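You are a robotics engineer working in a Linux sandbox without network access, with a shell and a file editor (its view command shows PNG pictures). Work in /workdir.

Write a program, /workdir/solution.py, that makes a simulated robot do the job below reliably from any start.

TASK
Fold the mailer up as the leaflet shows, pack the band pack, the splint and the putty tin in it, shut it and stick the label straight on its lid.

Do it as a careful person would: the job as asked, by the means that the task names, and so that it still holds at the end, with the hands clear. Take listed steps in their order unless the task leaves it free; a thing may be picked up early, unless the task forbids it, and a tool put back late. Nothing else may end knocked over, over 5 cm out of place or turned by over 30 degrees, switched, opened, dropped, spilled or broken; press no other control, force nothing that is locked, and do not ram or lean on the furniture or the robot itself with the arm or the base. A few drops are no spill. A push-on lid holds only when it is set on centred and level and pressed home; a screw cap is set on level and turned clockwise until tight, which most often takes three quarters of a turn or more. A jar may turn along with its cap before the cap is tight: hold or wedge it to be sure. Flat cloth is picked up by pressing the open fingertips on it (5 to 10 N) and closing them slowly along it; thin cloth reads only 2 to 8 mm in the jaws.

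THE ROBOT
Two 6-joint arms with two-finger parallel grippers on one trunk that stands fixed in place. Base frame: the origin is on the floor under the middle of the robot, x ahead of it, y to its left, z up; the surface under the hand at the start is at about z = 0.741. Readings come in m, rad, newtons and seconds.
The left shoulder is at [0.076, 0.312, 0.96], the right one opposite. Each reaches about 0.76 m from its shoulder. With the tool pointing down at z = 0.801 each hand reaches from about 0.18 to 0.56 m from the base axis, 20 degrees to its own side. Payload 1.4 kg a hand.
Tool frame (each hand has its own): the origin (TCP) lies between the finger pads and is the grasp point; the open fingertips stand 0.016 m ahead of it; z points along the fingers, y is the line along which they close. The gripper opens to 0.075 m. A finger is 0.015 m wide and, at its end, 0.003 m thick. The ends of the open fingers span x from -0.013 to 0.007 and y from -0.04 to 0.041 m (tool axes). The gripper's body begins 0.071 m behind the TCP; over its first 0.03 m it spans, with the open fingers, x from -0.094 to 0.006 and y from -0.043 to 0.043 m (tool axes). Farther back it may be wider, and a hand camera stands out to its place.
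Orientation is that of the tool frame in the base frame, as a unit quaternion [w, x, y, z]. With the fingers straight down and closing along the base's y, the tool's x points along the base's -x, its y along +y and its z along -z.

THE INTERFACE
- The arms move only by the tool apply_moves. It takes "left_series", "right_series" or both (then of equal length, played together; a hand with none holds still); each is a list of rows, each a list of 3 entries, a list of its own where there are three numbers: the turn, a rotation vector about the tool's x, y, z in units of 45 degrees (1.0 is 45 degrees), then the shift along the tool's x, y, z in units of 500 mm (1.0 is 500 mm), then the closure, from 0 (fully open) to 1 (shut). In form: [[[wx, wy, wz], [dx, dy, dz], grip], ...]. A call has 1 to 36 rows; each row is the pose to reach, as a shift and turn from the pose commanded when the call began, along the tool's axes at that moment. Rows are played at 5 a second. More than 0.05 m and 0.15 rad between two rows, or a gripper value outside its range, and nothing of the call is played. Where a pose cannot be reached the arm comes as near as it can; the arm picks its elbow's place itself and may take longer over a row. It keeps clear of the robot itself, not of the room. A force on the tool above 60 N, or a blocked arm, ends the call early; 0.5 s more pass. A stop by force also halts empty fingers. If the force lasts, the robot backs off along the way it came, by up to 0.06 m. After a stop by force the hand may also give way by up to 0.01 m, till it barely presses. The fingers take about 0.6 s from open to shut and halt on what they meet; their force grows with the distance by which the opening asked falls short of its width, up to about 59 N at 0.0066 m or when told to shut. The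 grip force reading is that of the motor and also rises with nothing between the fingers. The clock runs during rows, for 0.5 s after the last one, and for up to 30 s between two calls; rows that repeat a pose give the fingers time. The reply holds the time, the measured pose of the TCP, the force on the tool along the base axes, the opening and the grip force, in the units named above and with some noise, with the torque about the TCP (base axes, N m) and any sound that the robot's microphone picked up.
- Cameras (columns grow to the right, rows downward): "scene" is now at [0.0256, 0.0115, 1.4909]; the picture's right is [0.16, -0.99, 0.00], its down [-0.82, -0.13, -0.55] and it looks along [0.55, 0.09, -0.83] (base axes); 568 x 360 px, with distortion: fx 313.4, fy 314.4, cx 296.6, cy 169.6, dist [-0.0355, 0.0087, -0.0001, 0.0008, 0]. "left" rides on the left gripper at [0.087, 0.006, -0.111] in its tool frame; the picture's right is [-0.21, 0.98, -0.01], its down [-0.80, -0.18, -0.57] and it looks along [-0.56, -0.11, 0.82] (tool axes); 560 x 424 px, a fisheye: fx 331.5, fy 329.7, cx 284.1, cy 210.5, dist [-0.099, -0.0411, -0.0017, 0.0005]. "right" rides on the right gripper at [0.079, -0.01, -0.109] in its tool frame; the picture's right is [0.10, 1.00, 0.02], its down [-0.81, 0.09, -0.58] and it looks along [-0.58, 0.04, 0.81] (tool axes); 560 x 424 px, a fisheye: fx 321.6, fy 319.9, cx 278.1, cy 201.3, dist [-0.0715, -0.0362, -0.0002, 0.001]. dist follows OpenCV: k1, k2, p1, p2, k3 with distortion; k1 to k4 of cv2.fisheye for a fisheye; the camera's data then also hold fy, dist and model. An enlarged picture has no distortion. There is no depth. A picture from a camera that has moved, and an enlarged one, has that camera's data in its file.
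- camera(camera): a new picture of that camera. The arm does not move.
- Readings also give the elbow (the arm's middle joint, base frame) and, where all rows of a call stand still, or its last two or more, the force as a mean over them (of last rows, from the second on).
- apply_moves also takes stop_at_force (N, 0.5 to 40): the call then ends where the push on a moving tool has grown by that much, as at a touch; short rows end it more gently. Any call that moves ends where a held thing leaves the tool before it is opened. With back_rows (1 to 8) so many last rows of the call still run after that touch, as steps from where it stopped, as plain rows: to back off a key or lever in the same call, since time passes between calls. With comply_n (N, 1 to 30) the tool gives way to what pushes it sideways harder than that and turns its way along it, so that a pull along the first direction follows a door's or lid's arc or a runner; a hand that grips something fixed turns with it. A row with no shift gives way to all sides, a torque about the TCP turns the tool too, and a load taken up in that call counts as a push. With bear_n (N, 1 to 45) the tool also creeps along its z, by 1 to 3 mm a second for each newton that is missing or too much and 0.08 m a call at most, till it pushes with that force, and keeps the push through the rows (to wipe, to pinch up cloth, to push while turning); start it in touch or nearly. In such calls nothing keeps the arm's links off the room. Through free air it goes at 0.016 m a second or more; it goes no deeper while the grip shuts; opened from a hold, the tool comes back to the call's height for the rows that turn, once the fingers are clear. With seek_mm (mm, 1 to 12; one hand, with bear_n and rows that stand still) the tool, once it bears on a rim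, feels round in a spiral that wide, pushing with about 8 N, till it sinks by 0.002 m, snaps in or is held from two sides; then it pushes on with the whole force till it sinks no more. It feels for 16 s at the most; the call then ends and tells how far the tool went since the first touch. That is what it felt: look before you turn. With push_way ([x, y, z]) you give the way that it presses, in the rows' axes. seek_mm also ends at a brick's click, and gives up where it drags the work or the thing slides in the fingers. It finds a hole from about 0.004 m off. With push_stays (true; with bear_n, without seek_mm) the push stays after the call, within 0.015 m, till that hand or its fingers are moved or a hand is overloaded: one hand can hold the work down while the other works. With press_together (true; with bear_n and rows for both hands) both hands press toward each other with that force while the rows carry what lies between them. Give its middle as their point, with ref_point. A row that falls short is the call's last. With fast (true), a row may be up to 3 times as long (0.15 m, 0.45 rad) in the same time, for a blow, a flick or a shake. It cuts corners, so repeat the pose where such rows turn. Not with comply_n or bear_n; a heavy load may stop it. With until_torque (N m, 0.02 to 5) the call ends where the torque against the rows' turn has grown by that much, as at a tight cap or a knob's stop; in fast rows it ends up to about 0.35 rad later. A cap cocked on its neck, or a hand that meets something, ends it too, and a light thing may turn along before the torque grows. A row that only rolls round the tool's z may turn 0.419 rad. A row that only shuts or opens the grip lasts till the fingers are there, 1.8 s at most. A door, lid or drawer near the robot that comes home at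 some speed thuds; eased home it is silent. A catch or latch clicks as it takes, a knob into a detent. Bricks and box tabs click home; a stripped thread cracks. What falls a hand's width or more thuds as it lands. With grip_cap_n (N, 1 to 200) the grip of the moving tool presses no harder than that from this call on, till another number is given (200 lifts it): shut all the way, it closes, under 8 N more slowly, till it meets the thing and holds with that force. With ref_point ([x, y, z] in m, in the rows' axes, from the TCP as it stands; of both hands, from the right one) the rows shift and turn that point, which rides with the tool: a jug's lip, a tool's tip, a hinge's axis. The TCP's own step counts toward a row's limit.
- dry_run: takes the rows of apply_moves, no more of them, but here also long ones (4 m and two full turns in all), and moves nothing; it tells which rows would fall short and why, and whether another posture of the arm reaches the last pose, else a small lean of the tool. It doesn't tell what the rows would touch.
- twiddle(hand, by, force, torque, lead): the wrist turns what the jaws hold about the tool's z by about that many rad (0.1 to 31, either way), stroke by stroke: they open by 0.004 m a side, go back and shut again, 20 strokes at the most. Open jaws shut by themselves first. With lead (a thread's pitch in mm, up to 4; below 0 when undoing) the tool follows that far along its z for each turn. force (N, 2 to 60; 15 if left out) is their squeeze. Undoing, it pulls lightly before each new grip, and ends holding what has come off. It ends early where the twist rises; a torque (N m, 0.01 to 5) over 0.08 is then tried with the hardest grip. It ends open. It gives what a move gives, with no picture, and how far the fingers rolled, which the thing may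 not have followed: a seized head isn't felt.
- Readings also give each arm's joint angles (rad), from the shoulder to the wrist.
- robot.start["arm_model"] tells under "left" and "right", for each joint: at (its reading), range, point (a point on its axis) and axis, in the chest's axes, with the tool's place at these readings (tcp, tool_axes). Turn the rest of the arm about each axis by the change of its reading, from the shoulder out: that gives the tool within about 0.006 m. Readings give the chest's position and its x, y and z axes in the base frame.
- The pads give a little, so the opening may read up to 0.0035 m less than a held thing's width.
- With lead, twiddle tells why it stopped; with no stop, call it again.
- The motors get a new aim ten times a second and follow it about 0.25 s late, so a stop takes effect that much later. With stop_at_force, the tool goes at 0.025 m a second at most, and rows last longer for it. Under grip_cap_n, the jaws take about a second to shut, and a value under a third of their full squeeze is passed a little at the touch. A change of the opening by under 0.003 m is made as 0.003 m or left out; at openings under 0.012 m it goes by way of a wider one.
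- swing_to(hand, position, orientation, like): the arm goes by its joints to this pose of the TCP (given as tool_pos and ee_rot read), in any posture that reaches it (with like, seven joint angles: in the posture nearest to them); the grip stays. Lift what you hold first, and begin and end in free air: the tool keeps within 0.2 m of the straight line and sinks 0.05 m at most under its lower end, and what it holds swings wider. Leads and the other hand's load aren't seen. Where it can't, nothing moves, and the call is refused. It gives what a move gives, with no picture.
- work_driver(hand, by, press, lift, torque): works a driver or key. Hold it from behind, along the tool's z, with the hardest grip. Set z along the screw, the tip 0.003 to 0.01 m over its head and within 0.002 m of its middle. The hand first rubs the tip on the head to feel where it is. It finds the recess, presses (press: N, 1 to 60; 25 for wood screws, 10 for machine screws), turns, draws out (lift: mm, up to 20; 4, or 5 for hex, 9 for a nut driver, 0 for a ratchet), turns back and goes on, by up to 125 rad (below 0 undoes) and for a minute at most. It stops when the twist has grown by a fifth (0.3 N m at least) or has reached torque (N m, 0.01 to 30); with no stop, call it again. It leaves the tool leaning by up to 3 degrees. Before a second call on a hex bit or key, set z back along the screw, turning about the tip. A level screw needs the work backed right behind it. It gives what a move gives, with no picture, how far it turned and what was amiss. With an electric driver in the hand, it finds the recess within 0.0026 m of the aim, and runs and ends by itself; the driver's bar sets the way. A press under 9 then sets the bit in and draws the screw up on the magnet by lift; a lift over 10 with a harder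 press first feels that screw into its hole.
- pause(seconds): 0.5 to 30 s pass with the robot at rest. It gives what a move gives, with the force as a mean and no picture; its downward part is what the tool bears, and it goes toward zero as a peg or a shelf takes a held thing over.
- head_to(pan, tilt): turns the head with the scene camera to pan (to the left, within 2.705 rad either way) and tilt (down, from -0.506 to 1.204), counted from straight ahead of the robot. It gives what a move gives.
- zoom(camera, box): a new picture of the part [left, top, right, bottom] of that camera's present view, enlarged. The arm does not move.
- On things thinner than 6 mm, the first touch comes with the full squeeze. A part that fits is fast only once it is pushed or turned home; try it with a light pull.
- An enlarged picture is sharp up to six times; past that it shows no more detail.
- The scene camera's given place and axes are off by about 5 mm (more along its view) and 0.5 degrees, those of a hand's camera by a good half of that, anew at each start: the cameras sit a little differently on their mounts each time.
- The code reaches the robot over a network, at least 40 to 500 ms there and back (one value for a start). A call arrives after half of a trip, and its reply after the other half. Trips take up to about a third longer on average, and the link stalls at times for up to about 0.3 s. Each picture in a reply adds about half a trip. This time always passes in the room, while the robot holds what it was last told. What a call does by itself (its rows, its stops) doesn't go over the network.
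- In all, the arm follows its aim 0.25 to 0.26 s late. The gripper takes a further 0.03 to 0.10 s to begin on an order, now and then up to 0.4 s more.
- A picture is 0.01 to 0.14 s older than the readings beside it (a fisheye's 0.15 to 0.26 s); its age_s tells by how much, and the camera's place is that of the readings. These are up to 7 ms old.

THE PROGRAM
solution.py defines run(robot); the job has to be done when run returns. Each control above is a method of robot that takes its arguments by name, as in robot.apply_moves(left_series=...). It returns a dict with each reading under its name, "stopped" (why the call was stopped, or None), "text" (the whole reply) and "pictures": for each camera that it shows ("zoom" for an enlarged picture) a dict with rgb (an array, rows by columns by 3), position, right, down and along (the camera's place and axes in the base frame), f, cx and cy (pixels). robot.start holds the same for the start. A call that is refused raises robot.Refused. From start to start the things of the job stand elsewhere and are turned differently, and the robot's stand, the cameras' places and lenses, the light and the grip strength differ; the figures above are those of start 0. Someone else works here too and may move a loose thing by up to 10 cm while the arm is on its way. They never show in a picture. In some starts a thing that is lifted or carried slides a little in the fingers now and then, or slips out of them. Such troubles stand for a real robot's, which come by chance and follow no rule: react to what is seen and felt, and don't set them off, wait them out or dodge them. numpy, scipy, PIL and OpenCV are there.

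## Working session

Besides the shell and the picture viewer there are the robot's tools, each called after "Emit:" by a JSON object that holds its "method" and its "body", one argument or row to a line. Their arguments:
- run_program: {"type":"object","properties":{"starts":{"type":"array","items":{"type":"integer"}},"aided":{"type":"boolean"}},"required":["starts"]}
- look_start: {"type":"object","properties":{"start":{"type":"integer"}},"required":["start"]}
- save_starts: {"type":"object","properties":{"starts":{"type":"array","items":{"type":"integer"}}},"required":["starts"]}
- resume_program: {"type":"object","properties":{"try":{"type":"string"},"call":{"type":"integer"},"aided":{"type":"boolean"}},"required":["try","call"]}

Start 0 reads:
time_s: 0.0
left_tool_pos: [0.2565, 0.4747, 1.0149]
left_ee_rot: [0.003, -0.001, 1.0, 0.009]
left_contact_force: [0.3, 0.5, 0.3]
left_moment: [0.01, -0.02, -0.01]
left_opening: 0.0749
left_grip_force: 0.1
left_joint angles: [-0.621, 0.089, 0.0, 1.592, 1.447, 1.581, -0.62]
left_elbow: [0.096, 0.325, 1.223]
right_tool_pos: [0.3147, -0.1099, 0.956]
right_ee_rot: [0.0, 0.0, 1.0, 0.004]
right_contact_force: [0.0, -0.6, 0.0]
right_moment: [-0.01, -0.01, -0.01]
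right_opening: 0.0749
right_grip_force: 0.1
right_joint angles: [0.564, 0.314, 0.0, 1.557, 1.267, 1.564, 0.564]
right_elbow: [0.1461, -0.2459, 1.2111]
chest position: [0.0001, 0.0001, 0.96]
chest axes: [[1.0, 0.0, 0.0], [0.0, 1.0, 0.0], [0.0, 0.0, 1.0]]
head pan, tilt: [0.159, 0.984]
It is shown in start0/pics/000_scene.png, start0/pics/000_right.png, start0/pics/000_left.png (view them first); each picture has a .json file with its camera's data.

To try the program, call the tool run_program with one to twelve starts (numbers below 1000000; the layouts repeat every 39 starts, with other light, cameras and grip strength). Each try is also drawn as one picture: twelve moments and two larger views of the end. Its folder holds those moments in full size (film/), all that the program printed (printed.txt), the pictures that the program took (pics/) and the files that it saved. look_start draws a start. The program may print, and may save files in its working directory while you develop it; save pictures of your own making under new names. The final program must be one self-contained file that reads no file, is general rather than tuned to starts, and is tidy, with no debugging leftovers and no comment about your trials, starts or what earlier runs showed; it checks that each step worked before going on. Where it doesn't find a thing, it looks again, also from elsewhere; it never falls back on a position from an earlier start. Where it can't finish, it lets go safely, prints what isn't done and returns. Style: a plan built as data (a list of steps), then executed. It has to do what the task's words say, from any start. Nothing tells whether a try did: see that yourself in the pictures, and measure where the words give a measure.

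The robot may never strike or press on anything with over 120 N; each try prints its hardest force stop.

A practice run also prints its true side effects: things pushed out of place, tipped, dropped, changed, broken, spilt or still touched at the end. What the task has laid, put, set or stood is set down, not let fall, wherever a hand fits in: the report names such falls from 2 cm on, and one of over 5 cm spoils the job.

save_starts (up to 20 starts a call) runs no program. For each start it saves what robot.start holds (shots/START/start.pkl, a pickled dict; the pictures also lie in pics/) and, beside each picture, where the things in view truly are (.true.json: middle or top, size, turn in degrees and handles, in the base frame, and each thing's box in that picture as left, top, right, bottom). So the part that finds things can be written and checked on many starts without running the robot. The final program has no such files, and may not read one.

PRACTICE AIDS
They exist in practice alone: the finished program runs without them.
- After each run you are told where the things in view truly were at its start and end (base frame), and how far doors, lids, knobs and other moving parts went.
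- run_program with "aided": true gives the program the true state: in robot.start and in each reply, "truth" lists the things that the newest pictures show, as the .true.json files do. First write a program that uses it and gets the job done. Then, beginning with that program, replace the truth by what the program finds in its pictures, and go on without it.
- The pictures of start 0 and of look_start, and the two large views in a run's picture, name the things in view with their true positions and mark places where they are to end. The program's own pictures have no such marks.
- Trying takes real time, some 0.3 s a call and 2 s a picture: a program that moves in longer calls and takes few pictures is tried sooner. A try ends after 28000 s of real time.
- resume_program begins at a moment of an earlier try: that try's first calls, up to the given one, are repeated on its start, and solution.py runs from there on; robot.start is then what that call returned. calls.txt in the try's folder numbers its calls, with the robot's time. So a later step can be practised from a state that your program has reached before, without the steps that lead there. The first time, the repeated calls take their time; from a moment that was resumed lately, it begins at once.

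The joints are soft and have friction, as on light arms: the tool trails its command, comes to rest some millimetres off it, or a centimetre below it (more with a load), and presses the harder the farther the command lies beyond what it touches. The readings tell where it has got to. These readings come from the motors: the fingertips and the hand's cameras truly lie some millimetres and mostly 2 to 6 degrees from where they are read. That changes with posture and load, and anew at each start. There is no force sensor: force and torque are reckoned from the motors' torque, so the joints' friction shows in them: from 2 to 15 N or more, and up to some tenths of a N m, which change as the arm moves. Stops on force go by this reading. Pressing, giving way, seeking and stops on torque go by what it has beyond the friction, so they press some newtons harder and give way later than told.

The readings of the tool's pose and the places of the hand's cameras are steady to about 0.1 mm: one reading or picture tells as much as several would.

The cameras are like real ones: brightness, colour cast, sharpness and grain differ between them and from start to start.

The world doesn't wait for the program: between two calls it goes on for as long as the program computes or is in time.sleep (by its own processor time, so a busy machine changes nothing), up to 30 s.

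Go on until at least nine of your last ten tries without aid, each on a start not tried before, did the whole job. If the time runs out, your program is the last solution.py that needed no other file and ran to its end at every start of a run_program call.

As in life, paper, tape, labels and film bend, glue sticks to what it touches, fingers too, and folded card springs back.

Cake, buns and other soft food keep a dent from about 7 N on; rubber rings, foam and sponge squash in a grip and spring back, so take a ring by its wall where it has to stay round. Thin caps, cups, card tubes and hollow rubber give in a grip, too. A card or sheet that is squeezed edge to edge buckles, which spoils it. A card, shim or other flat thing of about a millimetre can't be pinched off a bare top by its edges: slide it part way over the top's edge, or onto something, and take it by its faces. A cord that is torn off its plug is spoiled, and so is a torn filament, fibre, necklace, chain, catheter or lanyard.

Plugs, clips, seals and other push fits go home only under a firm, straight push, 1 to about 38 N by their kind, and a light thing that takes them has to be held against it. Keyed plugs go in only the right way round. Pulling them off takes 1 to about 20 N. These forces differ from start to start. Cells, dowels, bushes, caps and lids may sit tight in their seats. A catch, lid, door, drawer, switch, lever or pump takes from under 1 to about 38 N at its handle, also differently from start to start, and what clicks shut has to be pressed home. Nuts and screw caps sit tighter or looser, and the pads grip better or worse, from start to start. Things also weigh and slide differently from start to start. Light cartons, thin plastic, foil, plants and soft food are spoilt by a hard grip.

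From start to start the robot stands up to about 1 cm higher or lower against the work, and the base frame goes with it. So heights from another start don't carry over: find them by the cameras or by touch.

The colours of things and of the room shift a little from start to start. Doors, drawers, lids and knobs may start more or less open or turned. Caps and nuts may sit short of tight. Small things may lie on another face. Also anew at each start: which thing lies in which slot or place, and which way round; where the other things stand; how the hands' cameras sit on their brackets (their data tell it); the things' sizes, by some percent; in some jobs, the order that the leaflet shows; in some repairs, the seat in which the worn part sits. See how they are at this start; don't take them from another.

```bash
cd /workdir; ls -laR . | head -60; cat start0/pics/*.json; nproc; free -g; python3 -c "import cv2, scipy, numpy; print(cv2.__version__, scipy.__version__, numpy.__version__)"; pip list 2>/dev/null
```

```text
.:
total 16
drwxr-xr-x  4 agent agent 4096 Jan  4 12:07 .
drwxr-xr-x 22 root  root  4096 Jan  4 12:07 ..
drwxr-xr-x  2 agent agent 4096 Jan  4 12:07 pics
drwxr-xr-x  3 agent agent 4096 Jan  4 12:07 start0

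./pics:
total 8
drwxr-xr-x 2 agent agent 4096 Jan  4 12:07 .
drwxr-xr-x 4 agent agent 4096 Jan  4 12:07 ..

./start0:
total 12
drwxr-xr-x 3 agent agent 4096 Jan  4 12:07 .
drwxr-xr-x 4 agent agent 4096 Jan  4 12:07 ..
drwxr-xr-x 2 agent agent 4096 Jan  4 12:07 pics

./start0/pics:
total 996
drwxr-xr-x 2 agent agent   4096 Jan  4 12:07 .
drwxr-xr-x 3 agent agent   4096 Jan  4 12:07 ..
-rw-r--r-- 1 agent agent    275 Jan  1  1970 000_left.json
-rw-r--r-- 1 agent agent 325531 Jan  1  1970 000_left.png
-rw-r--r-- 1 agent agent    276 Jan  1  1970 000_right.json
-rw-r--r-- 1 agent agent 375274 Jan  1  1970 000_right.png
-rw-r--r-- 1 agent agent    276 Jan  1  1970 000_scene.json
-rw-r--r-- 1 agent agent 290929 Jan  1  1970 000_scene.png
{"position": [0.1689, 0.4786, 1.125], "right": [0.2098, 0.9772, 0.0331], "down": [0.8013, -0.1912, 0.5667], "along": [0.5602, -0.0923, -0.8232], "f": 331.5, "cx": 284.1, "cy": 210.5, "fy": 329.7, "dist": [-0.099, -0.0411, -0.0017, 0.0005], "model": "fisheye", "age_s": 0.215}{"position": [0.2367, -0.1195, 1.0643], "right": [-0.0961, 0.9954, -0.0101], "down": [0.8061, 0.0837, 0.5859], "along": [0.584, 0.0482, -0.8103], "f": 321.6, "cx": 278.1, "cy": 201.3, "fy": 319.9, "dist": [-0.0715, -0.0362, -0.0002, 0.001], "model": "fisheye", "age_s": 0.166}{"position": [0.0256, 0.0115, 1.4909], "right": [0.1581, -0.9874, 0.0], "down": [-0.8227, -0.1317, -0.553], "along": [0.5461, 0.0874, -0.8332], "f": 313.4, "cx": 296.6, "cy": 169.6, "fy": 314.4, "dist": [-0.0355, 0.0087, -0.0001, 0.0008, 0], "model": "radial", "age_s": 0.042}2
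               total        used        free      shared  buff/cache   available
Mem:               3           0           3           0           0           3
Swap:              0           0           0
4.12.0 1.16.1 2.3.5
```

View /workdir/start0/pics/000_scene.png

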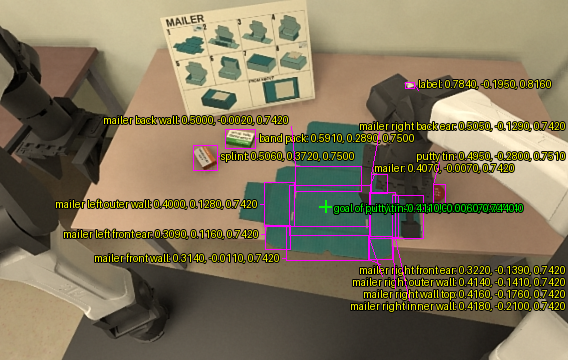

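View /workdir/start0/pics/000_right.png

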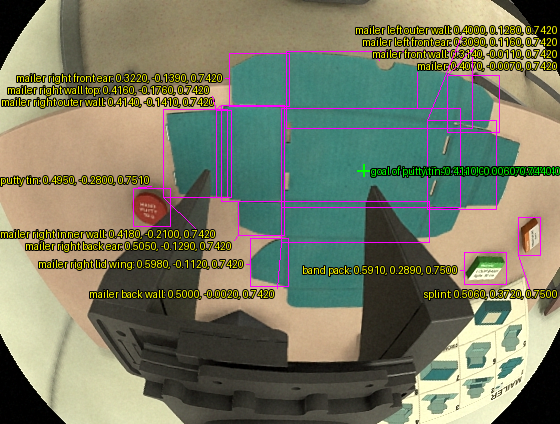

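View /workdir/start0/pics/000_left.png

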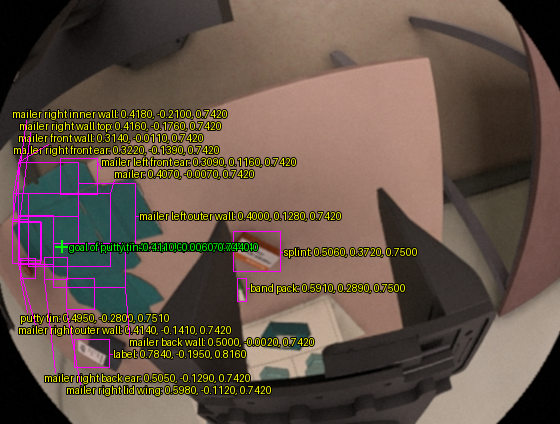

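Emit:
{"method": "save_starts", "body": {
  "starts": [0,1,2,3,4,5,6,7,8,9,10,11,12,13,14,15,16,17,18,19]
}}

```text
shots/0: start.pkl, pics/000_scene.true.json, pics/000_right.true.json, pics/000_left.true.json
shots/1: start.pkl, pics/000_scene.true.json, pics/000_right.true.json, pics/000_left.true.json
shots/2: start.pkl, pics/000_scene.true.json, pics/000_right.true.json, pics/000_left.true.json
shots/3: start.pkl, pics/000_scene.true.json, pics/000_right.true.json, pics/000_left.true.json
shots/4: start.pkl, pics/000_scene.true.json, pics/000_right.true.json, pics/000_left.true.json
shots/5: start.pkl, pics/000_scene.true.json, pics/000_right.true.json, pics/000_left.true.json
shots/6: start.pkl, pics/000_scene.true.json, pics/000_right.true.json, pics/000_left.true.json
shots/7: start.pkl, pics/000_scene.true.json, pics/000_right.true.json, pics/000_left.true.json
shots/8: start.pkl, pics/000_scene.true.json, pics/000_right.true.json, pics/000_left.true.json
shots/9: start.pkl, pics/000_scene.true.json, pics/000_right.true.json, pics/000_left.true.json
shots/10: start.pkl, pics/000_scene.true.json, pics/000_right.true.json, pics/000_left.true.json
shots/11: start.pkl, pics/000_scene.true.json, pics/000_right.true.json, pics/000_left.true.json
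shots/12: start.pkl, pics/000_scene.true.json, pics/000_right.true.json, pics/000_left.true.json
shots/13: start.pkl, pics/000_scene.true.json, pics/000_right.true.json, pics/000_left.true.json
shots/14: start.pkl, pics/000_scene.true.json, pics/000_right.true.json, pics/000_left.true.json
shots/15: start.pkl, pics/000_scene.true.json, pics/000_right.true.json, pics/000_left.true.json
shots/16: start.pkl, pics/000_scene.true.json, pics/000_right.true.json, pics/000_left.true.json
shots/17: start.pkl, pics/000_scene.true.json, pics/000_right.true.json, pics/000_left.true.json
shots/18: start.pkl, pics/000_scene.true.json, pics/000_right.true.json, pics/000_left.true.json
shots/19: start.pkl, pics/000_scene.true.json, pics/000_right.true.json, pics/000_left.true.json
```

```bash
cd /workdir; ls shots/0/pics; python3 -c "
import json,pickle
for c in ['scene','right','left']:
    d=json.load(open(f'shots/0/pics/000_{c}.true.json'))
    print(type(d))
    for t in (d if isinstance(d,list) else d.items()): print(t)
s=pickle.load(open('shots/0/start.pkl','rb'))
for k,v in s.items():
    if k!='pictures': print(k,':',v)
print({k:(v if k!='rgb' else v.shape) for k,v in s['pictures']['scene'].items()})
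"
```

```text
000_left.json
000_left.png
000_left.true.json
000_right.json
000_right.png
000_right.true.json
000_scene.json
000_scene.png
000_scene.true.json
<class 'dict'>
('time_s', 0.0)
('things', [{'name': 'mailer', 'centre': [0.407, -0.007, 0.742], 'size': [0.206, 0.123, 0.003], 'yaw': -87.0, 'tilt': 0, 'foot_top_z': [0.741, 0.744], 'box': [289, 185, 370, 235]}, {'name': 'band pack', 'centre': [0.591, 0.289, 0.75], 'size': [0.079, 0.046, 0.018], 'yaw': 86.0, 'tilt': 0, 'foot_top_z': [0.741, 0.758], 'box': [225, 129, 255, 148]}, {'name': 'mailer inside', 'top': [0.411, -0.006, 0.744], 'size': [0.162, 0.096], 'yaw': -87.0}, {'name': 'splint', 'centre': [0.506, 0.372, 0.75], 'size': [0.069, 0.041, 0.019], 'yaw': -136.0, 'tilt': 0, 'foot_top_z': [0.741, 0.76], 'box': [193, 145, 217, 170]}, {'name': 'putty tin', 'centre': [0.495, -0.28, 0.751], 'size': [0.052, 0.052, 0.019], 'yaw': 84.0, 'tilt': 0, 'foot_top_z': [0.741, 0.76], 'box': [433, 184, 445, 203]}, {'name': 'label', 'centre': [0.784, -0.195, 0.816], 'size': [0.11, 0.092, 0.0], 'yaw': -46.0, 'tilt': 0, 'foot_top_z': [0.815, 0.817], 'box': [405, 82, 414, 88]}, {'name': 'mailer right front ear', 'centre': [0.322, -0.139, 0.742], 'handles': [[0.327, -0.16, 0.742]], 'moves': 'turns', 'axis': [-1.0, -0.05, 0.0], 'pivot': [0.319, -0.111, 0.742], 'now': -0.0, 'shut_open': [90.0, 0.0], 'box': [368, 236, 392, 259]}, {'name': 'mailer front wall', 'centre': [0.314, -0.011, 0.742], 'moves': 'turns', 'axis': [-0.05, 1.0, 0.0], 'pivot': [0.346, -0.01, 0.742], 'now': 0.0, 'shut_open': [90.0, 0.0], 'box': [286, 226, 369, 260]}, {'name': 'mailer right outer wall', 'centre': [0.414, -0.141, 0.742], 'moves': 'turns', 'axis': [-1.0, -0.05, 0.0], 'pivot': [0.412, -0.11, 0.742], 'now': 0.0, 'shut_open': [90.0, 0.0], 'box': [369, 192,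 395, 238]}, {'name': 'mailer right wall top', 'centre': [0.416, -0.176, 0.742], 'moves': 'turns', 'axis': [-1.0, -0.05, 0.0], 'pivot': [0.416, -0.173, 0.742], 'now': 0.0, 'shut_open': [90.0, 0.0], 'box': [392, 195, 398, 237]}, {'name': 'mailer right inner wall', 'centre': [0.418, -0.21, 0.742], 'handles': [[0.419, -0.234, 0.742]], 'moves': 'turns', 'axis': [-1.0, -0.05, 0.0], 'pivot': [0.416, -0.179, 0.742], 'now': 0.0, 'shut_open': [90.0, 0.0], 'box': [395, 195, 423, 238]}, {'name': 'mailer right back ear', 'centre': [0.505, -0.129, 0.742], 'handles': [[0.502, -0.151, 0.742]], 'moves': 'turns', 'axis': [-1.0, -0.05, 0.0], 'pivot': [0.506, -0.101, 0.742], 'now': 0.0, 'shut_open': [90.0, 0.0], 'box': [371, 174, 387, 193]}, {'name': 'mailer back wall', 'centre': [0.5, -0.002, 0.742], 'moves': 'turns', 'axis': [0.05, -1.0, 0.0], 'pivot': [0.468, -0.003, 0.742], 'now': -0.0, 'shut_open': [90.0, 0.0], 'box': [295, 166, 361, 191]}, {'name': 'mailer left front ear', 'centre': [0.309, 0.116, 0.742], 'handles': [[0.311, 0.138, 0.742]], 'moves': 'turns', 'axis': [1.0, 0.05, 0.0], 'pivot': [0.308, 0.088, 0.742], 'now': -0.0, 'shut_open': [90.0, 0.0], 'box': [265, 225, 290, 249]}, {'name': 'mailer left outer wall', 'centre': [0.4, 0.128, 0.742], 'moves': 'turns', 'axis': [1.0, 0.05, 0.0], 'pivot': [0.402, 0.097, 0.742], 'now': 0.0, 'shut_open': [90.0, 0.0], 'box': [264, 182, 294, 226]}, {'name': 'mailer right lid wing', 'centre': [0.598, -0.112, 0.742], 'handles': [[0.612, -0.134, 0.742]], 'moves': 'turns', 'axis': [-1.0, -0.05, 0.0], 'pivot': [0.594, -0.089, 0.742], 'now': 0.0, 'shut_open': [90.0, 0.0]}])
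<class 'dict'>
('time_s', 0.0)
('things', [{'name': 'mailer', 'centre': [0.407, -0.007, 0.742], 'size': [0.206, 0.123, 0.003], 'yaw': -87.0, 'tilt': 0, 'foot_top_z': [0.741, 0.744], 'box': [281, 108, 460, 207]}, {'name': 'band pack', 'centre': [0.591, 0.289, 0.75], 'size': [0.079, 0.046, 0.018], 'yaw': 86.0, 'tilt': 0, 'foot_top_z': [0.741, 0.758], 'box': [464, 252, 506, 284]}, {'name': 'mailer inside', 'top': [0.411, -0.006, 0.744], 'size': [0.162, 0.096], 'yaw': -87.0}, {'name': 'splint', 'centre': [0.506, 0.372, 0.75], 'size': [0.069, 0.041, 0.019], 'yaw': -136.0, 'tilt': 0, 'foot_top_z': [0.741, 0.76], 'box': [518, 217, 540, 255]}, {'name': 'putty tin', 'centre': [0.495, -0.28, 0.751], 'size': [0.052, 0.052, 0.019], 'yaw': 84.0, 'tilt': 0, 'foot_top_z': [0.741, 0.76], 'box': [133, 188, 170, 226]}, {'name': 'label', 'centre': [0.784, -0.195, 0.816], 'size': [0.11, 0.092, 0.0], 'yaw': -46.0, 'tilt': 0, 'foot_top_z': [0.815, 0.817]}, {'name': 'mailer right front ear', 'centre': [0.322, -0.139, 0.742], 'handles': [[0.327, -0.16, 0.742]], 'moves': 'turns', 'axis': [-1.0, -0.05, 0.0], 'pivot': [0.319, -0.111, 0.742], 'now': -0.0, 'shut_open': [90.0, 0.0], 'box': [229, 53, 289, 106]}, {'name': 'mailer front wall', 'centre': [0.314, -0.011, 0.742], 'moves': 'turns', 'axis': [-0.05, 1.0, 0.0], 'pivot': [0.346, -0.01, 0.742], 'now': 0.0, 'shut_open': [90.0, 0.0], 'box': [286, 51, 472, 128]}, {'name': 'mailer right outer wall', 'centre': [0.414, -0.141, 0.742], 'moves': 'turns', 'axis': [-1.0, -0.05, 0.0], 'pivot': [0.412, -0.11, 0.742], 'now': 0.0, 'shut_open': [90.0, 0.0], 'box': [221, 105, 284, 201]}, {'name': 'mailer right wall top', 'centre': [0.416, -0.176, 0.742], 'moves': 'turns', 'axis': [-1.0, -0.05, 0.0], 'pivot': [0.416, -0.173, 0.742], 'now': 0.0, 'shut_open': [90.0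, 0.0], 'box': [216, 110, 231, 197]}, {'name': 'mailer right inner wall', 'centre': [0.418, -0.21, 0.742], 'handles': [[0.419, -0.234, 0.742]], 'moves': 'turns', 'axis': [-1.0, -0.05, 0.0], 'pivot': [0.416, -0.179, 0.742], 'now': 0.0, 'shut_open': [90.0, 0.0], 'box': [163, 109, 227, 197]}, {'name': 'mailer right back ear', 'centre': [0.505, -0.129, 0.742], 'handles': [[0.502, -0.151, 0.742]], 'moves': 'turns', 'axis': [-1.0, -0.05, 0.0], 'pivot': [0.506, -0.101, 0.742], 'now': 0.0, 'shut_open': [90.0, 0.0], 'box': [238, 201, 284, 235]}, {'name': 'mailer back wall', 'centre': [0.5, -0.002, 0.742], 'moves': 'turns', 'axis': [0.05, -1.0, 0.0], 'pivot': [0.468, -0.003, 0.742], 'now': -0.0, 'shut_open': [90.0, 0.0], 'box': [281, 201, 429, 242]}, {'name': 'mailer left front ear', 'centre': [0.309, 0.116, 0.742], 'handles': [[0.311, 0.138, 0.742]], 'moves': 'turns', 'axis': [1.0, 0.05, 0.0], 'pivot': [0.308, 0.088, 0.742], 'now': -0.0, 'shut_open': [90.0, 0.0], 'box': [447, 75, 499, 132]}, {'name': 'mailer left outer wall', 'centre': [0.4, 0.128, 0.742], 'moves': 'turns', 'axis': [1.0, 0.05, 0.0], 'pivot': [0.402, 0.097, 0.742], 'now': 0.0, 'shut_open': [90.0, 0.0], 'box': [427, 120, 496, 209]}, {'name': 'mailer right lid wing', 'centre': [0.598, -0.112, 0.742], 'handles': [[0.612, -0.134, 0.742]], 'moves': 'turns', 'axis': [-1.0, -0.05, 0.0], 'pivot': [0.594, -0.089, 0.742], 'now': 0.0, 'shut_open': [90.0, 0.0], 'box': [250, 238, 288, 286]}])
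<class 'dict'>
('time_s', 0.0)
('things', [{'name': 'mailer', 'centre': [0.407, -0.007, 0.742], 'size': [0.206, 0.123, 0.003], 'yaw': -87.0, 'tilt': 0, 'foot_top_z': [0.741, 0.744], 'box': [28, 193, 110, 266]}, {'name': 'band pack', 'centre': [0.591, 0.289, 0.75], 'size': [0.079, 0.046, 0.018], 'yaw': 86.0, 'tilt': 0, 'foot_top_z': [0.741, 0.758], 'box': [237, 278, 246, 301]}, {'name': 'mailer inside', 'top': [0.411, -0.006, 0.744], 'size': [0.162, 0.096], 'yaw': -87.0}, {'name': 'splint', 'centre': [0.506, 0.372, 0.75], 'size': [0.069, 0.041, 0.019], 'yaw': -136.0, 'tilt': 0, 'foot_top_z': [0.741, 0.76], 'box': [233, 231, 280, 271]}, {'name': 'putty tin', 'centre': [0.495, -0.28, 0.751], 'size': [0.052, 0.052, 0.019], 'yaw': 84.0, 'tilt': 0, 'foot_top_z': [0.741, 0.76], 'box': [20, 258, 35, 278]}, {'name': 'label', 'centre': [0.784, -0.195, 0.816], 'size': [0.11, 0.092, 0.0], 'yaw': -46.0, 'tilt': 0, 'foot_top_z': [0.815, 0.817], 'box': [74, 339, 109, 367]}, {'name': 'mailer right front ear', 'centre': [0.322, -0.139, 0.742], 'handles': [[0.327, -0.16, 0.742]], 'moves': 'turns', 'axis': [-1.0, -0.05, 0.0], 'pivot': [0.319, -0.111, 0.742], 'now': -0.0, 'shut_open': [90.0, 0.0], 'box': [13, 193, 28, 219]}, {'name': 'mailer front wall', 'centre': [0.314, -0.011, 0.742], 'moves': 'turns', 'axis': [-0.05, 1.0, 0.0], 'pivot': [0.346, -0.01, 0.742], 'now': 0.0, 'shut_open': [90.0, 0.0], 'box': [18, 162, 78, 216]}, {'name': 'mailer right outer wall', 'centre': [0.414, -0.141, 0.742], 'moves': 'turns', 'axis': [-1.0, -0.05, 0.0], 'pivot': [0.412, -0.11, 0.742], 'now': 0.0, 'shut_open': [90.0, 0.0], 'box': [18, 215, 53, 264]}, {'name': 'mailer right wall top', 'centre': [0.416, -0.176, 0.742], 'moves': 'turns', 'axis': [-1.0, -0.05, 0.0], 'pivot': [0.416, -0.173, 0.742], 'now': 0.0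, 'shut_open': [90.0, 0.0], 'box': [19, 222, 41, 260]}, {'name': 'mailer right inner wall', 'centre': [0.418, -0.21, 0.742], 'handles': [[0.419, -0.234, 0.742]], 'moves': 'turns', 'axis': [-1.0, -0.05, 0.0], 'pivot': [0.416, -0.179, 0.742], 'now': 0.0, 'shut_open': [90.0, 0.0], 'box': [12, 221, 40, 263]}, {'name': 'mailer right back ear', 'centre': [0.505, -0.129, 0.742], 'handles': [[0.502, -0.151, 0.742]], 'moves': 'turns', 'axis': [-1.0, -0.05, 0.0], 'pivot': [0.506, -0.101, 0.742], 'now': 0.0, 'shut_open': [90.0, 0.0], 'box': [44, 257, 67, 279]}, {'name': 'mailer back wall', 'centre': [0.5, -0.002, 0.742], 'moves': 'turns', 'axis': [0.05, -1.0, 0.0], 'pivot': [0.468, -0.003, 0.742], 'now': -0.0, 'shut_open': [90.0, 0.0], 'box': [53, 243, 125, 287]}, {'name': 'mailer left front ear', 'centre': [0.309, 0.116, 0.742], 'handles': [[0.311, 0.138, 0.742]], 'moves': 'turns', 'axis': [1.0, 0.05, 0.0], 'pivot': [0.308, 0.088, 0.742], 'now': -0.0, 'shut_open': [90.0, 0.0], 'box': [60, 158, 97, 194]}, {'name': 'mailer left outer wall', 'centre': [0.4, 0.128, 0.742], 'moves': 'turns', 'axis': [1.0, 0.05, 0.0], 'pivot': [0.402, 0.097, 0.742], 'now': 0.0, 'shut_open': [90.0, 0.0], 'box': [78, 183, 135, 249]}, {'name': 'mailer right lid wing', 'centre': [0.598, -0.112, 0.742], 'handles': [[0.612, -0.134, 0.742]], 'moves': 'turns', 'axis': [-1.0, -0.05, 0.0], 'pivot': [0.594, -0.089, 0.742], 'now': 0.0, 'shut_open': [90.0, 0.0], 'box': [66, 278, 94, 309]}])
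stopped : None
text : time_s: 0.0
left_tool_pos: [0.2565, 0.4747, 1.0149]
left_ee_rot: [0.003, -0.001, 1.0, 0.009]
left_contact_force: [0.3, 0.5, 0.3]
left_moment: [0.01, -0.02, -0.01]
left_opening: 0.0749
left_grip_force: 0.1
left_joint angles: [-0.621, 0.089, 0.0, 1.592, 1.447, 1.581, -0.62]
left_elbow: [0.096, 0.325, 1.223]
right_tool_pos: [0.3147, -0.1099, 0.956]
right_ee_rot: [0.0, 0.0, 1.0, 0.004]
right_contact_force: [0.0, -0.6, 0.0]
right_moment: [-0.01, -0.01, -0.01]
right_opening: 0.0749
right_grip_force: 0.1
right_joint angles: [0.564, 0.314, 0.0, 1.557, 1.267, 1.564, 0.564]
right_elbow: [0.1461, -0.2459, 1.2111]
chest position: [0.0001, 0.0001, 0.96]
chest axes: [[1.0, 0.0, 0.0], [0.0, 1.0, 0.0], [0.0, 0.0, 1.0]]
head pan, tilt: [0.159, 0.984]
time_s : 0.0
left_tool_pos : [0.2565, 0.4747, 1.0149]
left_ee_rot : [0.003, -0.001, 1.0, 0.009]
left_contact_force : [0.3, 0.5, 0.3]
left_moment : [0.01, -0.02, -0.01]
left_opening : 0.0749
left_grip_force : 0.1
left_joint angles : [-0.621, 0.089, 0.0, 1.592, 1.447, 1.581, -0.62]
left_elbow : [0.096, 0.325, 1.223]
right_tool_pos : [0.3147, -0.1099, 0.956]
right_ee_rot : [0.0, 0.0, 1.0, 0.004]
right_contact_force : [0.0, -0.6, 0.0]
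right_moment : [-0.01, -0.01, -0.01]
right_opening : 0.0749
right_grip_force : 0.1
right_joint angles : [0.564, 0.314, 0.0, 1.557, 1.267, 1.564, 0.564]
right_elbow : [0.1461, -0.2459, 1.2111]
chest position : [0.0001, 0.0001, 0.96]
chest axes : [[1.0, 0.0, 0.0], [0.0, 1.0, 0.0], [0.0, 0.0, 1.0]]
head pan, tilt : [0.159, 0.984]
arm_model : {'left': {'at': [-0.62204, 0.08988, 0.0, 1.59139, 1.44601, 1.58214, -0.62046], 'range': [[-2.58309, 3.01942], [-1.53589, 2.05949], [0.0, 0.0], [0.03491, 3.05433], [-1.53589, 1.53589], [0.03491, 3.10669], [-2.05949, 2.05949]], 'point': [[0.06, 0.3, -0.0409], [0.0763, 0.3116, 0.0], [0.0763, 0.3116, 0.0], [0.0955, 0.3254, 0.2629], [0.2988, 0.4712, 0.2956], [0.3317, 0.4948, 0.2221], [0.2998, 0.4724, 0.1863]], 'axis': [[0.0, 0.0, -1.0], [-0.5827, 0.8127, 0.0], [0.0, 0.0, 0.0], [-0.5827, 0.8127, 0.0], [-0.5827, 0.8127, 0.0], [0.8126, 0.5827, 0.0143], [-0.005, -0.0175, 0.9998]], 'slides': [False, False, False, False, False, False, False], 'tcp': [0.2565, 0.4747, 0.0551], 'tool_axes': [[-1.0, -0.0017, -0.0051], [-0.0018, 0.9998, 0.0175], [0.005, 0.0175, -0.9998]]}, 'right': {'at': [0.56357, 0.31381, 0.0, 1.55596, 1.26781, 1.56347, 0.56287], 'range': [[-2.58309, 3.01942], [-1.53589, 2.05949], [0.0, 0.0], [0.03491, 3.05433], [-1.53589, 1.53589], [0.03491, 3.10669], [-2.05949, 2.05949]], 'point': [[0.06, -0.3, -0.0409], [0.0769, -0.2893, 0.0], [0.0769, -0.2893, 0.0], [0.1458, -0.2458, 0.2511], [0.3587, -0.1113, 0.2363], [0.3923, -0.09, 0.1624], [0.3589, -0.1108, 0.127]], 'axis': [[0.0, 0.0, 1.0], [-0.5342, 0.8454, 0.0], [0.0, 0.0, 0.0], [-0.5342, 0.8454, 0.0], [-0.5342, 0.8454, 0.0], [-0.8454, -0.5342, -0.004], [-0.0005, 0.0083, -1.0]], 'slides': [False, False, False, False, False, False, False], 'tcp': [0.3148, -0.1098, -0.004], 'tool_axes': [[-1.0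, -0.0007, 0.0005], [-0.0006, 1.0, 0.0083], [-0.0005, 0.0083, -1.0]]}}
{'position': array([0.0256, 0.0115, 1.4909]), 'right': array([ 0.1581, -0.9874,  0.    ]), 'down': array([-0.8227, -0.1317, -0.553 ]), 'along': array([ 0.5461,  0.0874, -0.8332]), 'f': 313.4, 'cx': 296.6, 'cy': 169.6, 'fy': 314.4, 'dist': array([-0.0355,  0.0087, -0.0001,  0.0008,  0.    ]), 'model': 'radial', 'age_s': 0.042, 'rgb': (360, 568, 3)}
```

Emit:
{"method": "save_starts", "body": {
  "starts": [20,21,22,23,24,25,26,27,28,29,30,31,32,33,34,35,36,37,38,39]
}}

```text
shots/20: start.pkl, pics/000_scene.true.json, pics/000_right.true.json, pics/000_left.true.json
shots/21: start.pkl, pics/000_scene.true.json, pics/000_right.true.json, pics/000_left.true.json
shots/22: start.pkl, pics/000_scene.true.json, pics/000_right.true.json, pics/000_left.true.json
shots/23: start.pkl, pics/000_scene.true.json, pics/000_right.true.json, pics/000_left.true.json
shots/24: start.pkl, pics/000_scene.true.json, pics/000_right.true.json, pics/000_left.true.json
shots/25: start.pkl, pics/000_scene.true.json, pics/000_right.true.json, pics/000_left.true.json
shots/26: start.pkl, pics/000_scene.true.json, pics/000_right.true.json, pics/000_left.true.json
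shots/27: start.pkl, pics/000_scene.true.json, pics/000_right.true.json, pics/000_left.true.json
shots/28: start.pkl, pics/000_scene.true.json, pics/000_right.true.json, pics/000_left.true.json
shots/29: start.pkl, pics/000_scene.true.json, pics/000_right.true.json, pics/000_left.true.json
shots/30: start.pkl, pics/000_scene.true.json, pics/000_right.true.json, pics/000_left.true.json
shots/31: start.pkl, pics/000_scene.true.json, pics/000_right.true.json, pics/000_left.true.json
shots/32: start.pkl, pics/000_scene.true.json, pics/000_right.true.json, pics/000_left.true.json
shots/33: start.pkl, pics/000_scene.true.json, pics/000_right.true.json, pics/000_left.true.json
shots/34: start.pkl, pics/000_scene.true.json, pics/000_right.true.json, pics/000_left.true.json
shots/35: start.pkl, pics/000_scene.true.json, pics/000_right.true.json, pics/000_left.true.json
shots/36: start.pkl, pics/000_scene.true.json, pics/000_right.true.json, pics/000_left.true.json
shots/37: start.pkl, pics/000_scene.true.json, pics/000_right.true.json, pics/000_left.true.json
shots/38: start.pkl, pics/000_scene.true.json, pics/000_right.true.json, pics/000_left.true.json
shots/39: start.pkl, pics/000_scene.true.json, pics/000_right.true.json, pics/000_left.true.json
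```

```bash
cd /workdir; mkdir -p tools tmp; cat > tools/mont.py <<'E'
import sys,cv2,numpy as np
def mont(files,out,cols=3,scale=1.0,label=True):
    ims=[]
    for f in files:
        im=cv2.imread(f) if isinstance(f,str) else f
        if scale!=1: im=cv2.resize(im,None,fx=scale,fy=scale,interpolation=cv2.INTER_AREA if scale<1 else cv2.INTER_CUBIC)
        if label and isinstance(f,str): cv2.putText(im,f[-32:],(3,12),0,0.4,(0,255,255),1)
        ims.append(im)
    h=max(i.shape[0] for i in ims);w=max(i.shape[1] for i in ims)
    rows=(len(ims)+cols-1)//cols
    M=np.zeros((rows*h,cols*w,3),np.uint8)
    for k,i in enumerate(ims):
        M[k//cols*h:k//cols*h+i.shape[0],k%cols*w:k%cols*w+i.shape[1]]=i
    cv2.imwrite(out,M)
if __name__=='__main__':
    mont(sys.argv[4:],sys.argv[1],int(sys.argv[2]),float(sys.argv[3]))
E
python3 tools/mont.py tmp/m.jpg 3 1 $(for i in 1 2 3 4 5 6 7 8 9 10 11 12; do echo shots/$i/pics/000_scene.png; done)
python3 -c "
import json,pickle
for i in range(40):
    T={}
    for c in ['scene','right','left']:
        for t in json.load(open(f'shots/{i}/pics/000_{c}.true.json'))['things']: T[t['name']]=t
    print(i,end=' ')
    for n in ['mailer','band pack','splint','putty tin','label']:
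        t=T.get(n)
        print(n[:2],(t['centre'],[int(x*1000) for x in t['size']],int(t['yaw'])) if t else None,end=' ')
    print()
    if i==0: names=set()
    names|=set(T)
print(names)
" | sed 's/0\././g; s/, /,/g'
```

```text
0 ma ([.407,-.007,.742],[206,123,3],-87) ba ([.591,.289,.75],[79,46,18],86) sp ([.506,.372,.75],[69,41,19],-136) pu ([.495,-.28,.751],[52,52,19],84) la ([.784,-.195,.816],[110,92,0],-46) 
1 ma ([.412,-.062,.74],[206,123,3],-66) ba ([.319,-.31,.748],[80,47,18],-82) sp ([.418,.254,.748],[65,39,19],110) pu ([.541,.322,.748],[56,56,19],31) la ([.663,-.359,.813],[110,92,0],-105) 
2 ma ([.359,-.017,.75],[206,123,3],-85) ba ([.51,-.392,.757],[79,46,18],120) sp ([.675,.162,.758],[65,39,19],-128) pu ([.606,.229,.757],[54,54,18],114) la ([.626,-.321,.823],[110,92,0],-93) 
3 ma ([.408,-.012,.748],[206,123,3],-125) ba ([.351,.244,.756],[84,50,18],-4) sp ([.482,-.425,.755],[71,43,17],66) pu ([.627,.16,.756],[56,56,19],38) la ([.662,-.281,.822],[110,92,0],-62) 
4 ma ([.344,.091,.734],[206,123,3],-80) ba ([.456,-.191,.742],[84,49,18],62) sp ([.515,.325,.742],[76,45,18],17) pu ([.323,.367,.742],[51,51,19],-177) la ([.605,-.108,.808],[110,92,0],-70) 
5 ma ([.335,.062,.746],[206,123,3],-84) ba ([.52,.307,.754],[81,48,18],88) sp ([.279,.351,.754],[73,44,18],-38) pu ([.341,-.392,.754],[50,50,18],-83) la ([.514,-.235,.82],[110,92,0],-58) 
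6 ma ([.417,.023,.732],[206,123,3],-132) ba ([.52,.394,.74],[82,49,19],-135) sp ([.449,-.295,.74],[67,40,18],82) pu ([.624,.264,.74],[53,53,18],-108) la ([.619,-.255,.806],[110,92,0],-116) 
7 ma ([.344,.067,.75],[206,123,3],-96) ba ([.333,-.313,.758],[83,49,19],-95) sp ([.498,.356,.758],[75,45,19],85) pu ([.566,.27,.758],[55,55,20],-132) la ([.451,-.279,.823],[110,92,0],-86) 
8 ma ([.276,.007,.748],[206,123,3],-90) ba ([.491,.258,.756],[79,47,18],-98) sp ([.397,-.259,.756],[67,40,18],45) pu ([.243,.34,.756],[50,50,18],81) la ([.521,-.277,.822],[110,92,0],-72) 
9 ma ([.325,.145,.742],[206,123,3],-80) ba ([.374,-.265,.75],[82,48,18],-179) sp ([.542,.409,.75],[67,40,19],23) pu ([.408,.394,.751],[50,50,20],103) la ([.656,-.11,.816],[110,92,0],-53) 
10 ma ([.434,-.068,.732],[206,123,3],-78) ba ([.349,-.361,.739],[79,47,18],50) sp ([.54,.191,.739],[74,44,18],112) pu ([.429,.199,.74],[54,54,18],23) la ([.542,-.343,.806],[110,92,0],-105) 
11 ma ([.41,-.058,.745],[206,123,3],-108) ba ([.538,.242,.753],[80,47,18],-97) sp ([.329,.233,.753],[65,39,19],97) pu ([.356,-.394,.753],[49,49,18],56) la ([.609,-.357,.819],[110,92,0],-66) 
12 ma ([.45,.119,.736],[206,123,3],-84) ba ([.473,-.23,.743],[83,49,18],-16) sp ([.573,.466,.744],[67,40,19],74) pu ([.482,.424,.743],[52,52,18],27) la ([.66,-.149,.809],[110,92,0],-109) 
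13 ma ([.454,.065,.744],[206,123,3],35) ba ([.607,-.306,.752],[80,47,19],35) sp ([.228,.353,.752],[74,44,19],-179) pu ([.53,.379,.752],[53,53,19],-123) la ([.515,-.19,.818],[110,92,0],-63) 
14 ma ([.358,.046,.742],[206,123,3],-103) ba ([.435,-.244,.75],[80,47,18],64) sp ([.556,.255,.75],[68,41,19],156) pu ([.235,.328,.751],[51,51,20],-56) la ([.555,-.246,.816],[110,92,0],-101) 
15 ma ([.323,.014,.736],[206,123,3],-93) ba ([.309,-.443,.743],[79,47,19],134) sp ([.568,.254,.743],[68,41,17],-26) pu ([.444,.223,.743],[55,55,18],19) la ([.553,-.284,.809],[110,92,0],-55) 
16 ma ([.389,-.086,.738],[206,123,3],-90) ba ([.492,.205,.745],[83,49,18],34) sp ([.321,-.378,.745],[73,44,18],49) pu ([.342,.283,.745],[52,52,18],126) la ([.514,-.319,.811],[110,92,0],-111) 
17 ma ([.421,-.007,.745],[206,123,3],-99) ba ([.514,-.39,.752],[80,47,18],62) sp ([.333,.254,.753],[70,42,19],40) pu ([.465,.385,.753],[51,51,20],88) la ([.66,-.263,.818],[110,92,0],-116) 
18 ma ([.304,.117,.749],[206,123,3],-98) ba ([.343,.451,.756],[82,48,19],103) sp ([.233,-.177,.757],[69,42,19],96) pu ([.257,.416,.756],[52,52,19],-162) la ([.442,-.198,.822],[110,92,0],-61) 
19 ma ([.377,-.01,.736],[206,123,3],-115) ba ([.332,.357,.743],[79,47,19],-116) sp ([.232,-.329,.743],[71,43,19],60) pu ([.226,.34,.743],[48,48,18],-111) la ([.539,-.277,.809],[110,92,0],-121) 
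20 ma ([.309,.08,.744],[206,123,3],-92) ba ([.373,-.409,.751],[83,49,18],-5) sp ([.449,.275,.751],[66,40,18],-2) pu ([.534,.352,.752],[54,54,20],76) la ([.484,-.267,.817],[110,92,0],-96) 
21 ma ([.401,.052,.75],[206,123,3],-112) ba ([.499,-.322,.758],[81,47,18],-150) sp ([.383,.369,.757],[69,41,17],93) pu ([.596,.262,.759],[49,49,20],-143) la ([.689,-.256,.824],[110,92,0],-72) 
22 ma ([.448,.075,.739],[206,123,3],-108) ba ([.497,-.253,.747],[81,48,19],-118) sp ([.61,.389,.747],[76,45,17],114) pu ([.523,.386,.747],[51,51,19],-65) la ([.647,-.159,.813],[110,92,0],-113) 
23 ma ([.266,.171,.749],[206,123,3],-92) ba ([.32,-.213,.757],[83,49,18],90) sp ([.439,.473,.757],[74,45,19],89) pu ([.329,.489,.758],[50,50,20],52) la ([.568,-.09,.823],[110,92,0],-99) 
24 ma ([.339,.073,.75],[206,123,3],-84) ba ([.446,.377,.758],[84,50,18],-3) sp ([.563,.343,.757],[72,43,17],112) pu ([.541,-.217,.758],[51,51,19],135) la ([.682,-.158,.824],[110,92,0],-52) 
25 ma ([.447,.078,.742],[206,123,3],-120) ba ([.415,.291,.749],[81,48,18],13) sp ([.636,.293,.748],[66,40,17],-41) pu ([.621,-.255,.749],[51,51,18],63) la ([.739,-.16,.815],[110,92,0],-96) 
26 ma ([.382,.021,.748],[206,123,3],-91) ba ([.62,.212,.756],[80,47,18],87) sp ([.465,.441,.756],[72,43,18],-171) pu ([.392,-.3,.756],[48,48,19],-89) la ([.574,-.224,.822],[110,92,0],-111) 
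27 ma ([.42,.025,.746],[206,123,3],11) ba ([.515,.321,.754],[79,46,18],27) sp ([.31,.382,.754],[65,39,17],-74) pu ([.251,-.194,.755],[49,49,20],95) la ([.591,-.216,.82],[110,92,0],-69) 
28 ma ([.375,.031,.751],[206,123,3],-97) ba ([.612,.394,.758],[84,49,18],-15) sp ([.452,.428,.759],[66,40,18],-172) pu ([.455,-.217,.759],[49,49,20],-42) la ([.629,-.186,.824],[110,92,0],-84) 
29 ma ([.399,-.036,.737],[206,123,3],-109) ba ([.398,.267,.745],[82,48,19],23) sp ([.345,-.438,.745],[71,43,19],157) pu ([.614,.121,.746],[56,56,20],78) la ([.625,-.292,.811],[110,92,0],-106) 
30 ma ([.325,.038,.738],[206,123,3],-125) ba ([.474,.367,.746],[81,48,18],-76) sp ([.51,-.374,.746],[65,39,17],121) pu ([.279,.357,.746],[51,51,19],175) la ([.571,-.243,.812],[110,92,0],-78) 
31 ma ([.479,.021,.741],[206,123,3],124) ba ([.447,-.414,.749],[81,48,18],-6) sp ([.279,.41,.748],[75,45,18],-159) pu ([.494,.282,.749],[55,55,19],-119) la ([.546,-.293,.814],[110,92,0],-79) 
32 ma ([.413,.141,.744],[206,123,3],-103) ba ([.432,-.172,.752],[79,46,18],-104) sp ([.351,.389,.752],[74,44,19],132) pu ([.448,.522,.751],[54,54,18],-77) la ([.632,-.124,.818],[110,92,0],-67) 
33 ma ([.432,.038,.736],[206,123,3],-68) ba ([.357,-.244,.744],[84,49,18],-30) sp ([.682,.315,.743],[65,39,18],-12) pu ([.503,.366,.744],[48,48,18],-48) la ([.548,-.302,.81],[110,92,0],-54) 
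34 ma ([.444,.024,.741],[206,123,3],-97) ba ([.633,.272,.748],[81,48,18],-140) sp ([.423,.38,.748],[75,45,18],-152) pu ([.465,-.258,.749],[55,55,20],168) la ([.592,-.275,.814],[110,92,0],-65) 
35 ma ([.382,.074,.747],[206,123,3],-114) ba ([.654,.239,.755],[84,50,19],97) sp ([.414,-.237,.754],[71,43,17],-155) pu ([.582,.186,.756],[52,52,20],-17) la ([.622,-.3,.821],[110,92,0],-93) 
36 ma ([.251,.193,.741],[206,123,3],-87) ba ([.294,.489,.749],[83,49,18],-100) sp ([.447,.411,.748],[70,42,17],-45) pu ([.335,-.196,.749],[55,55,19],-45) la ([.511,-.182,.815],[110,92,0],-110) 
37 ma ([.316,-.009,.733],[206,123,3],-89) ba ([.467,.331,.74],[79,46,18],160) sp ([.394,-.319,.741],[75,45,18],-84) pu ([.553,.192,.741],[52,52,19],74) la ([.547,-.219,.806],[110,92,0],-81) 
38 ma ([.43,.056,.749],[206,123,3],-93) ba ([.501,.329,.757],[78,46,19],-116) sp ([.403,.406,.757],[69,41,18],78) pu ([.348,-.229,.757],[56,56,20],0) la ([.521,-.179,.823],[110,92,0],-122) 
39 ma ([.407,-.007,.742],[206,123,3],-87) ba ([.591,.289,.75],[79,46,18],86) sp ([.506,.372,.75],[69,41,19],-136) pu ([.495,-.28,.751],[52,52,19],84) la ([.784,-.195,.816],[110,92,0],-46) 
{'mailer left front ear','mailer tuck flap','mailer right front ear','mailer left outer wall','mailer back wall','mailer lid','putty tin','mailer inside','mailer left lid wing','mailer left wall top','mailer left inner wall','splint','mailer right inner wall','label','mailer right back ear','label feeder','band pack','mailer right outer wall','mailer right lid wing','mailer front wall','mailer left back ear','mailer','mailer right wall top'}
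```

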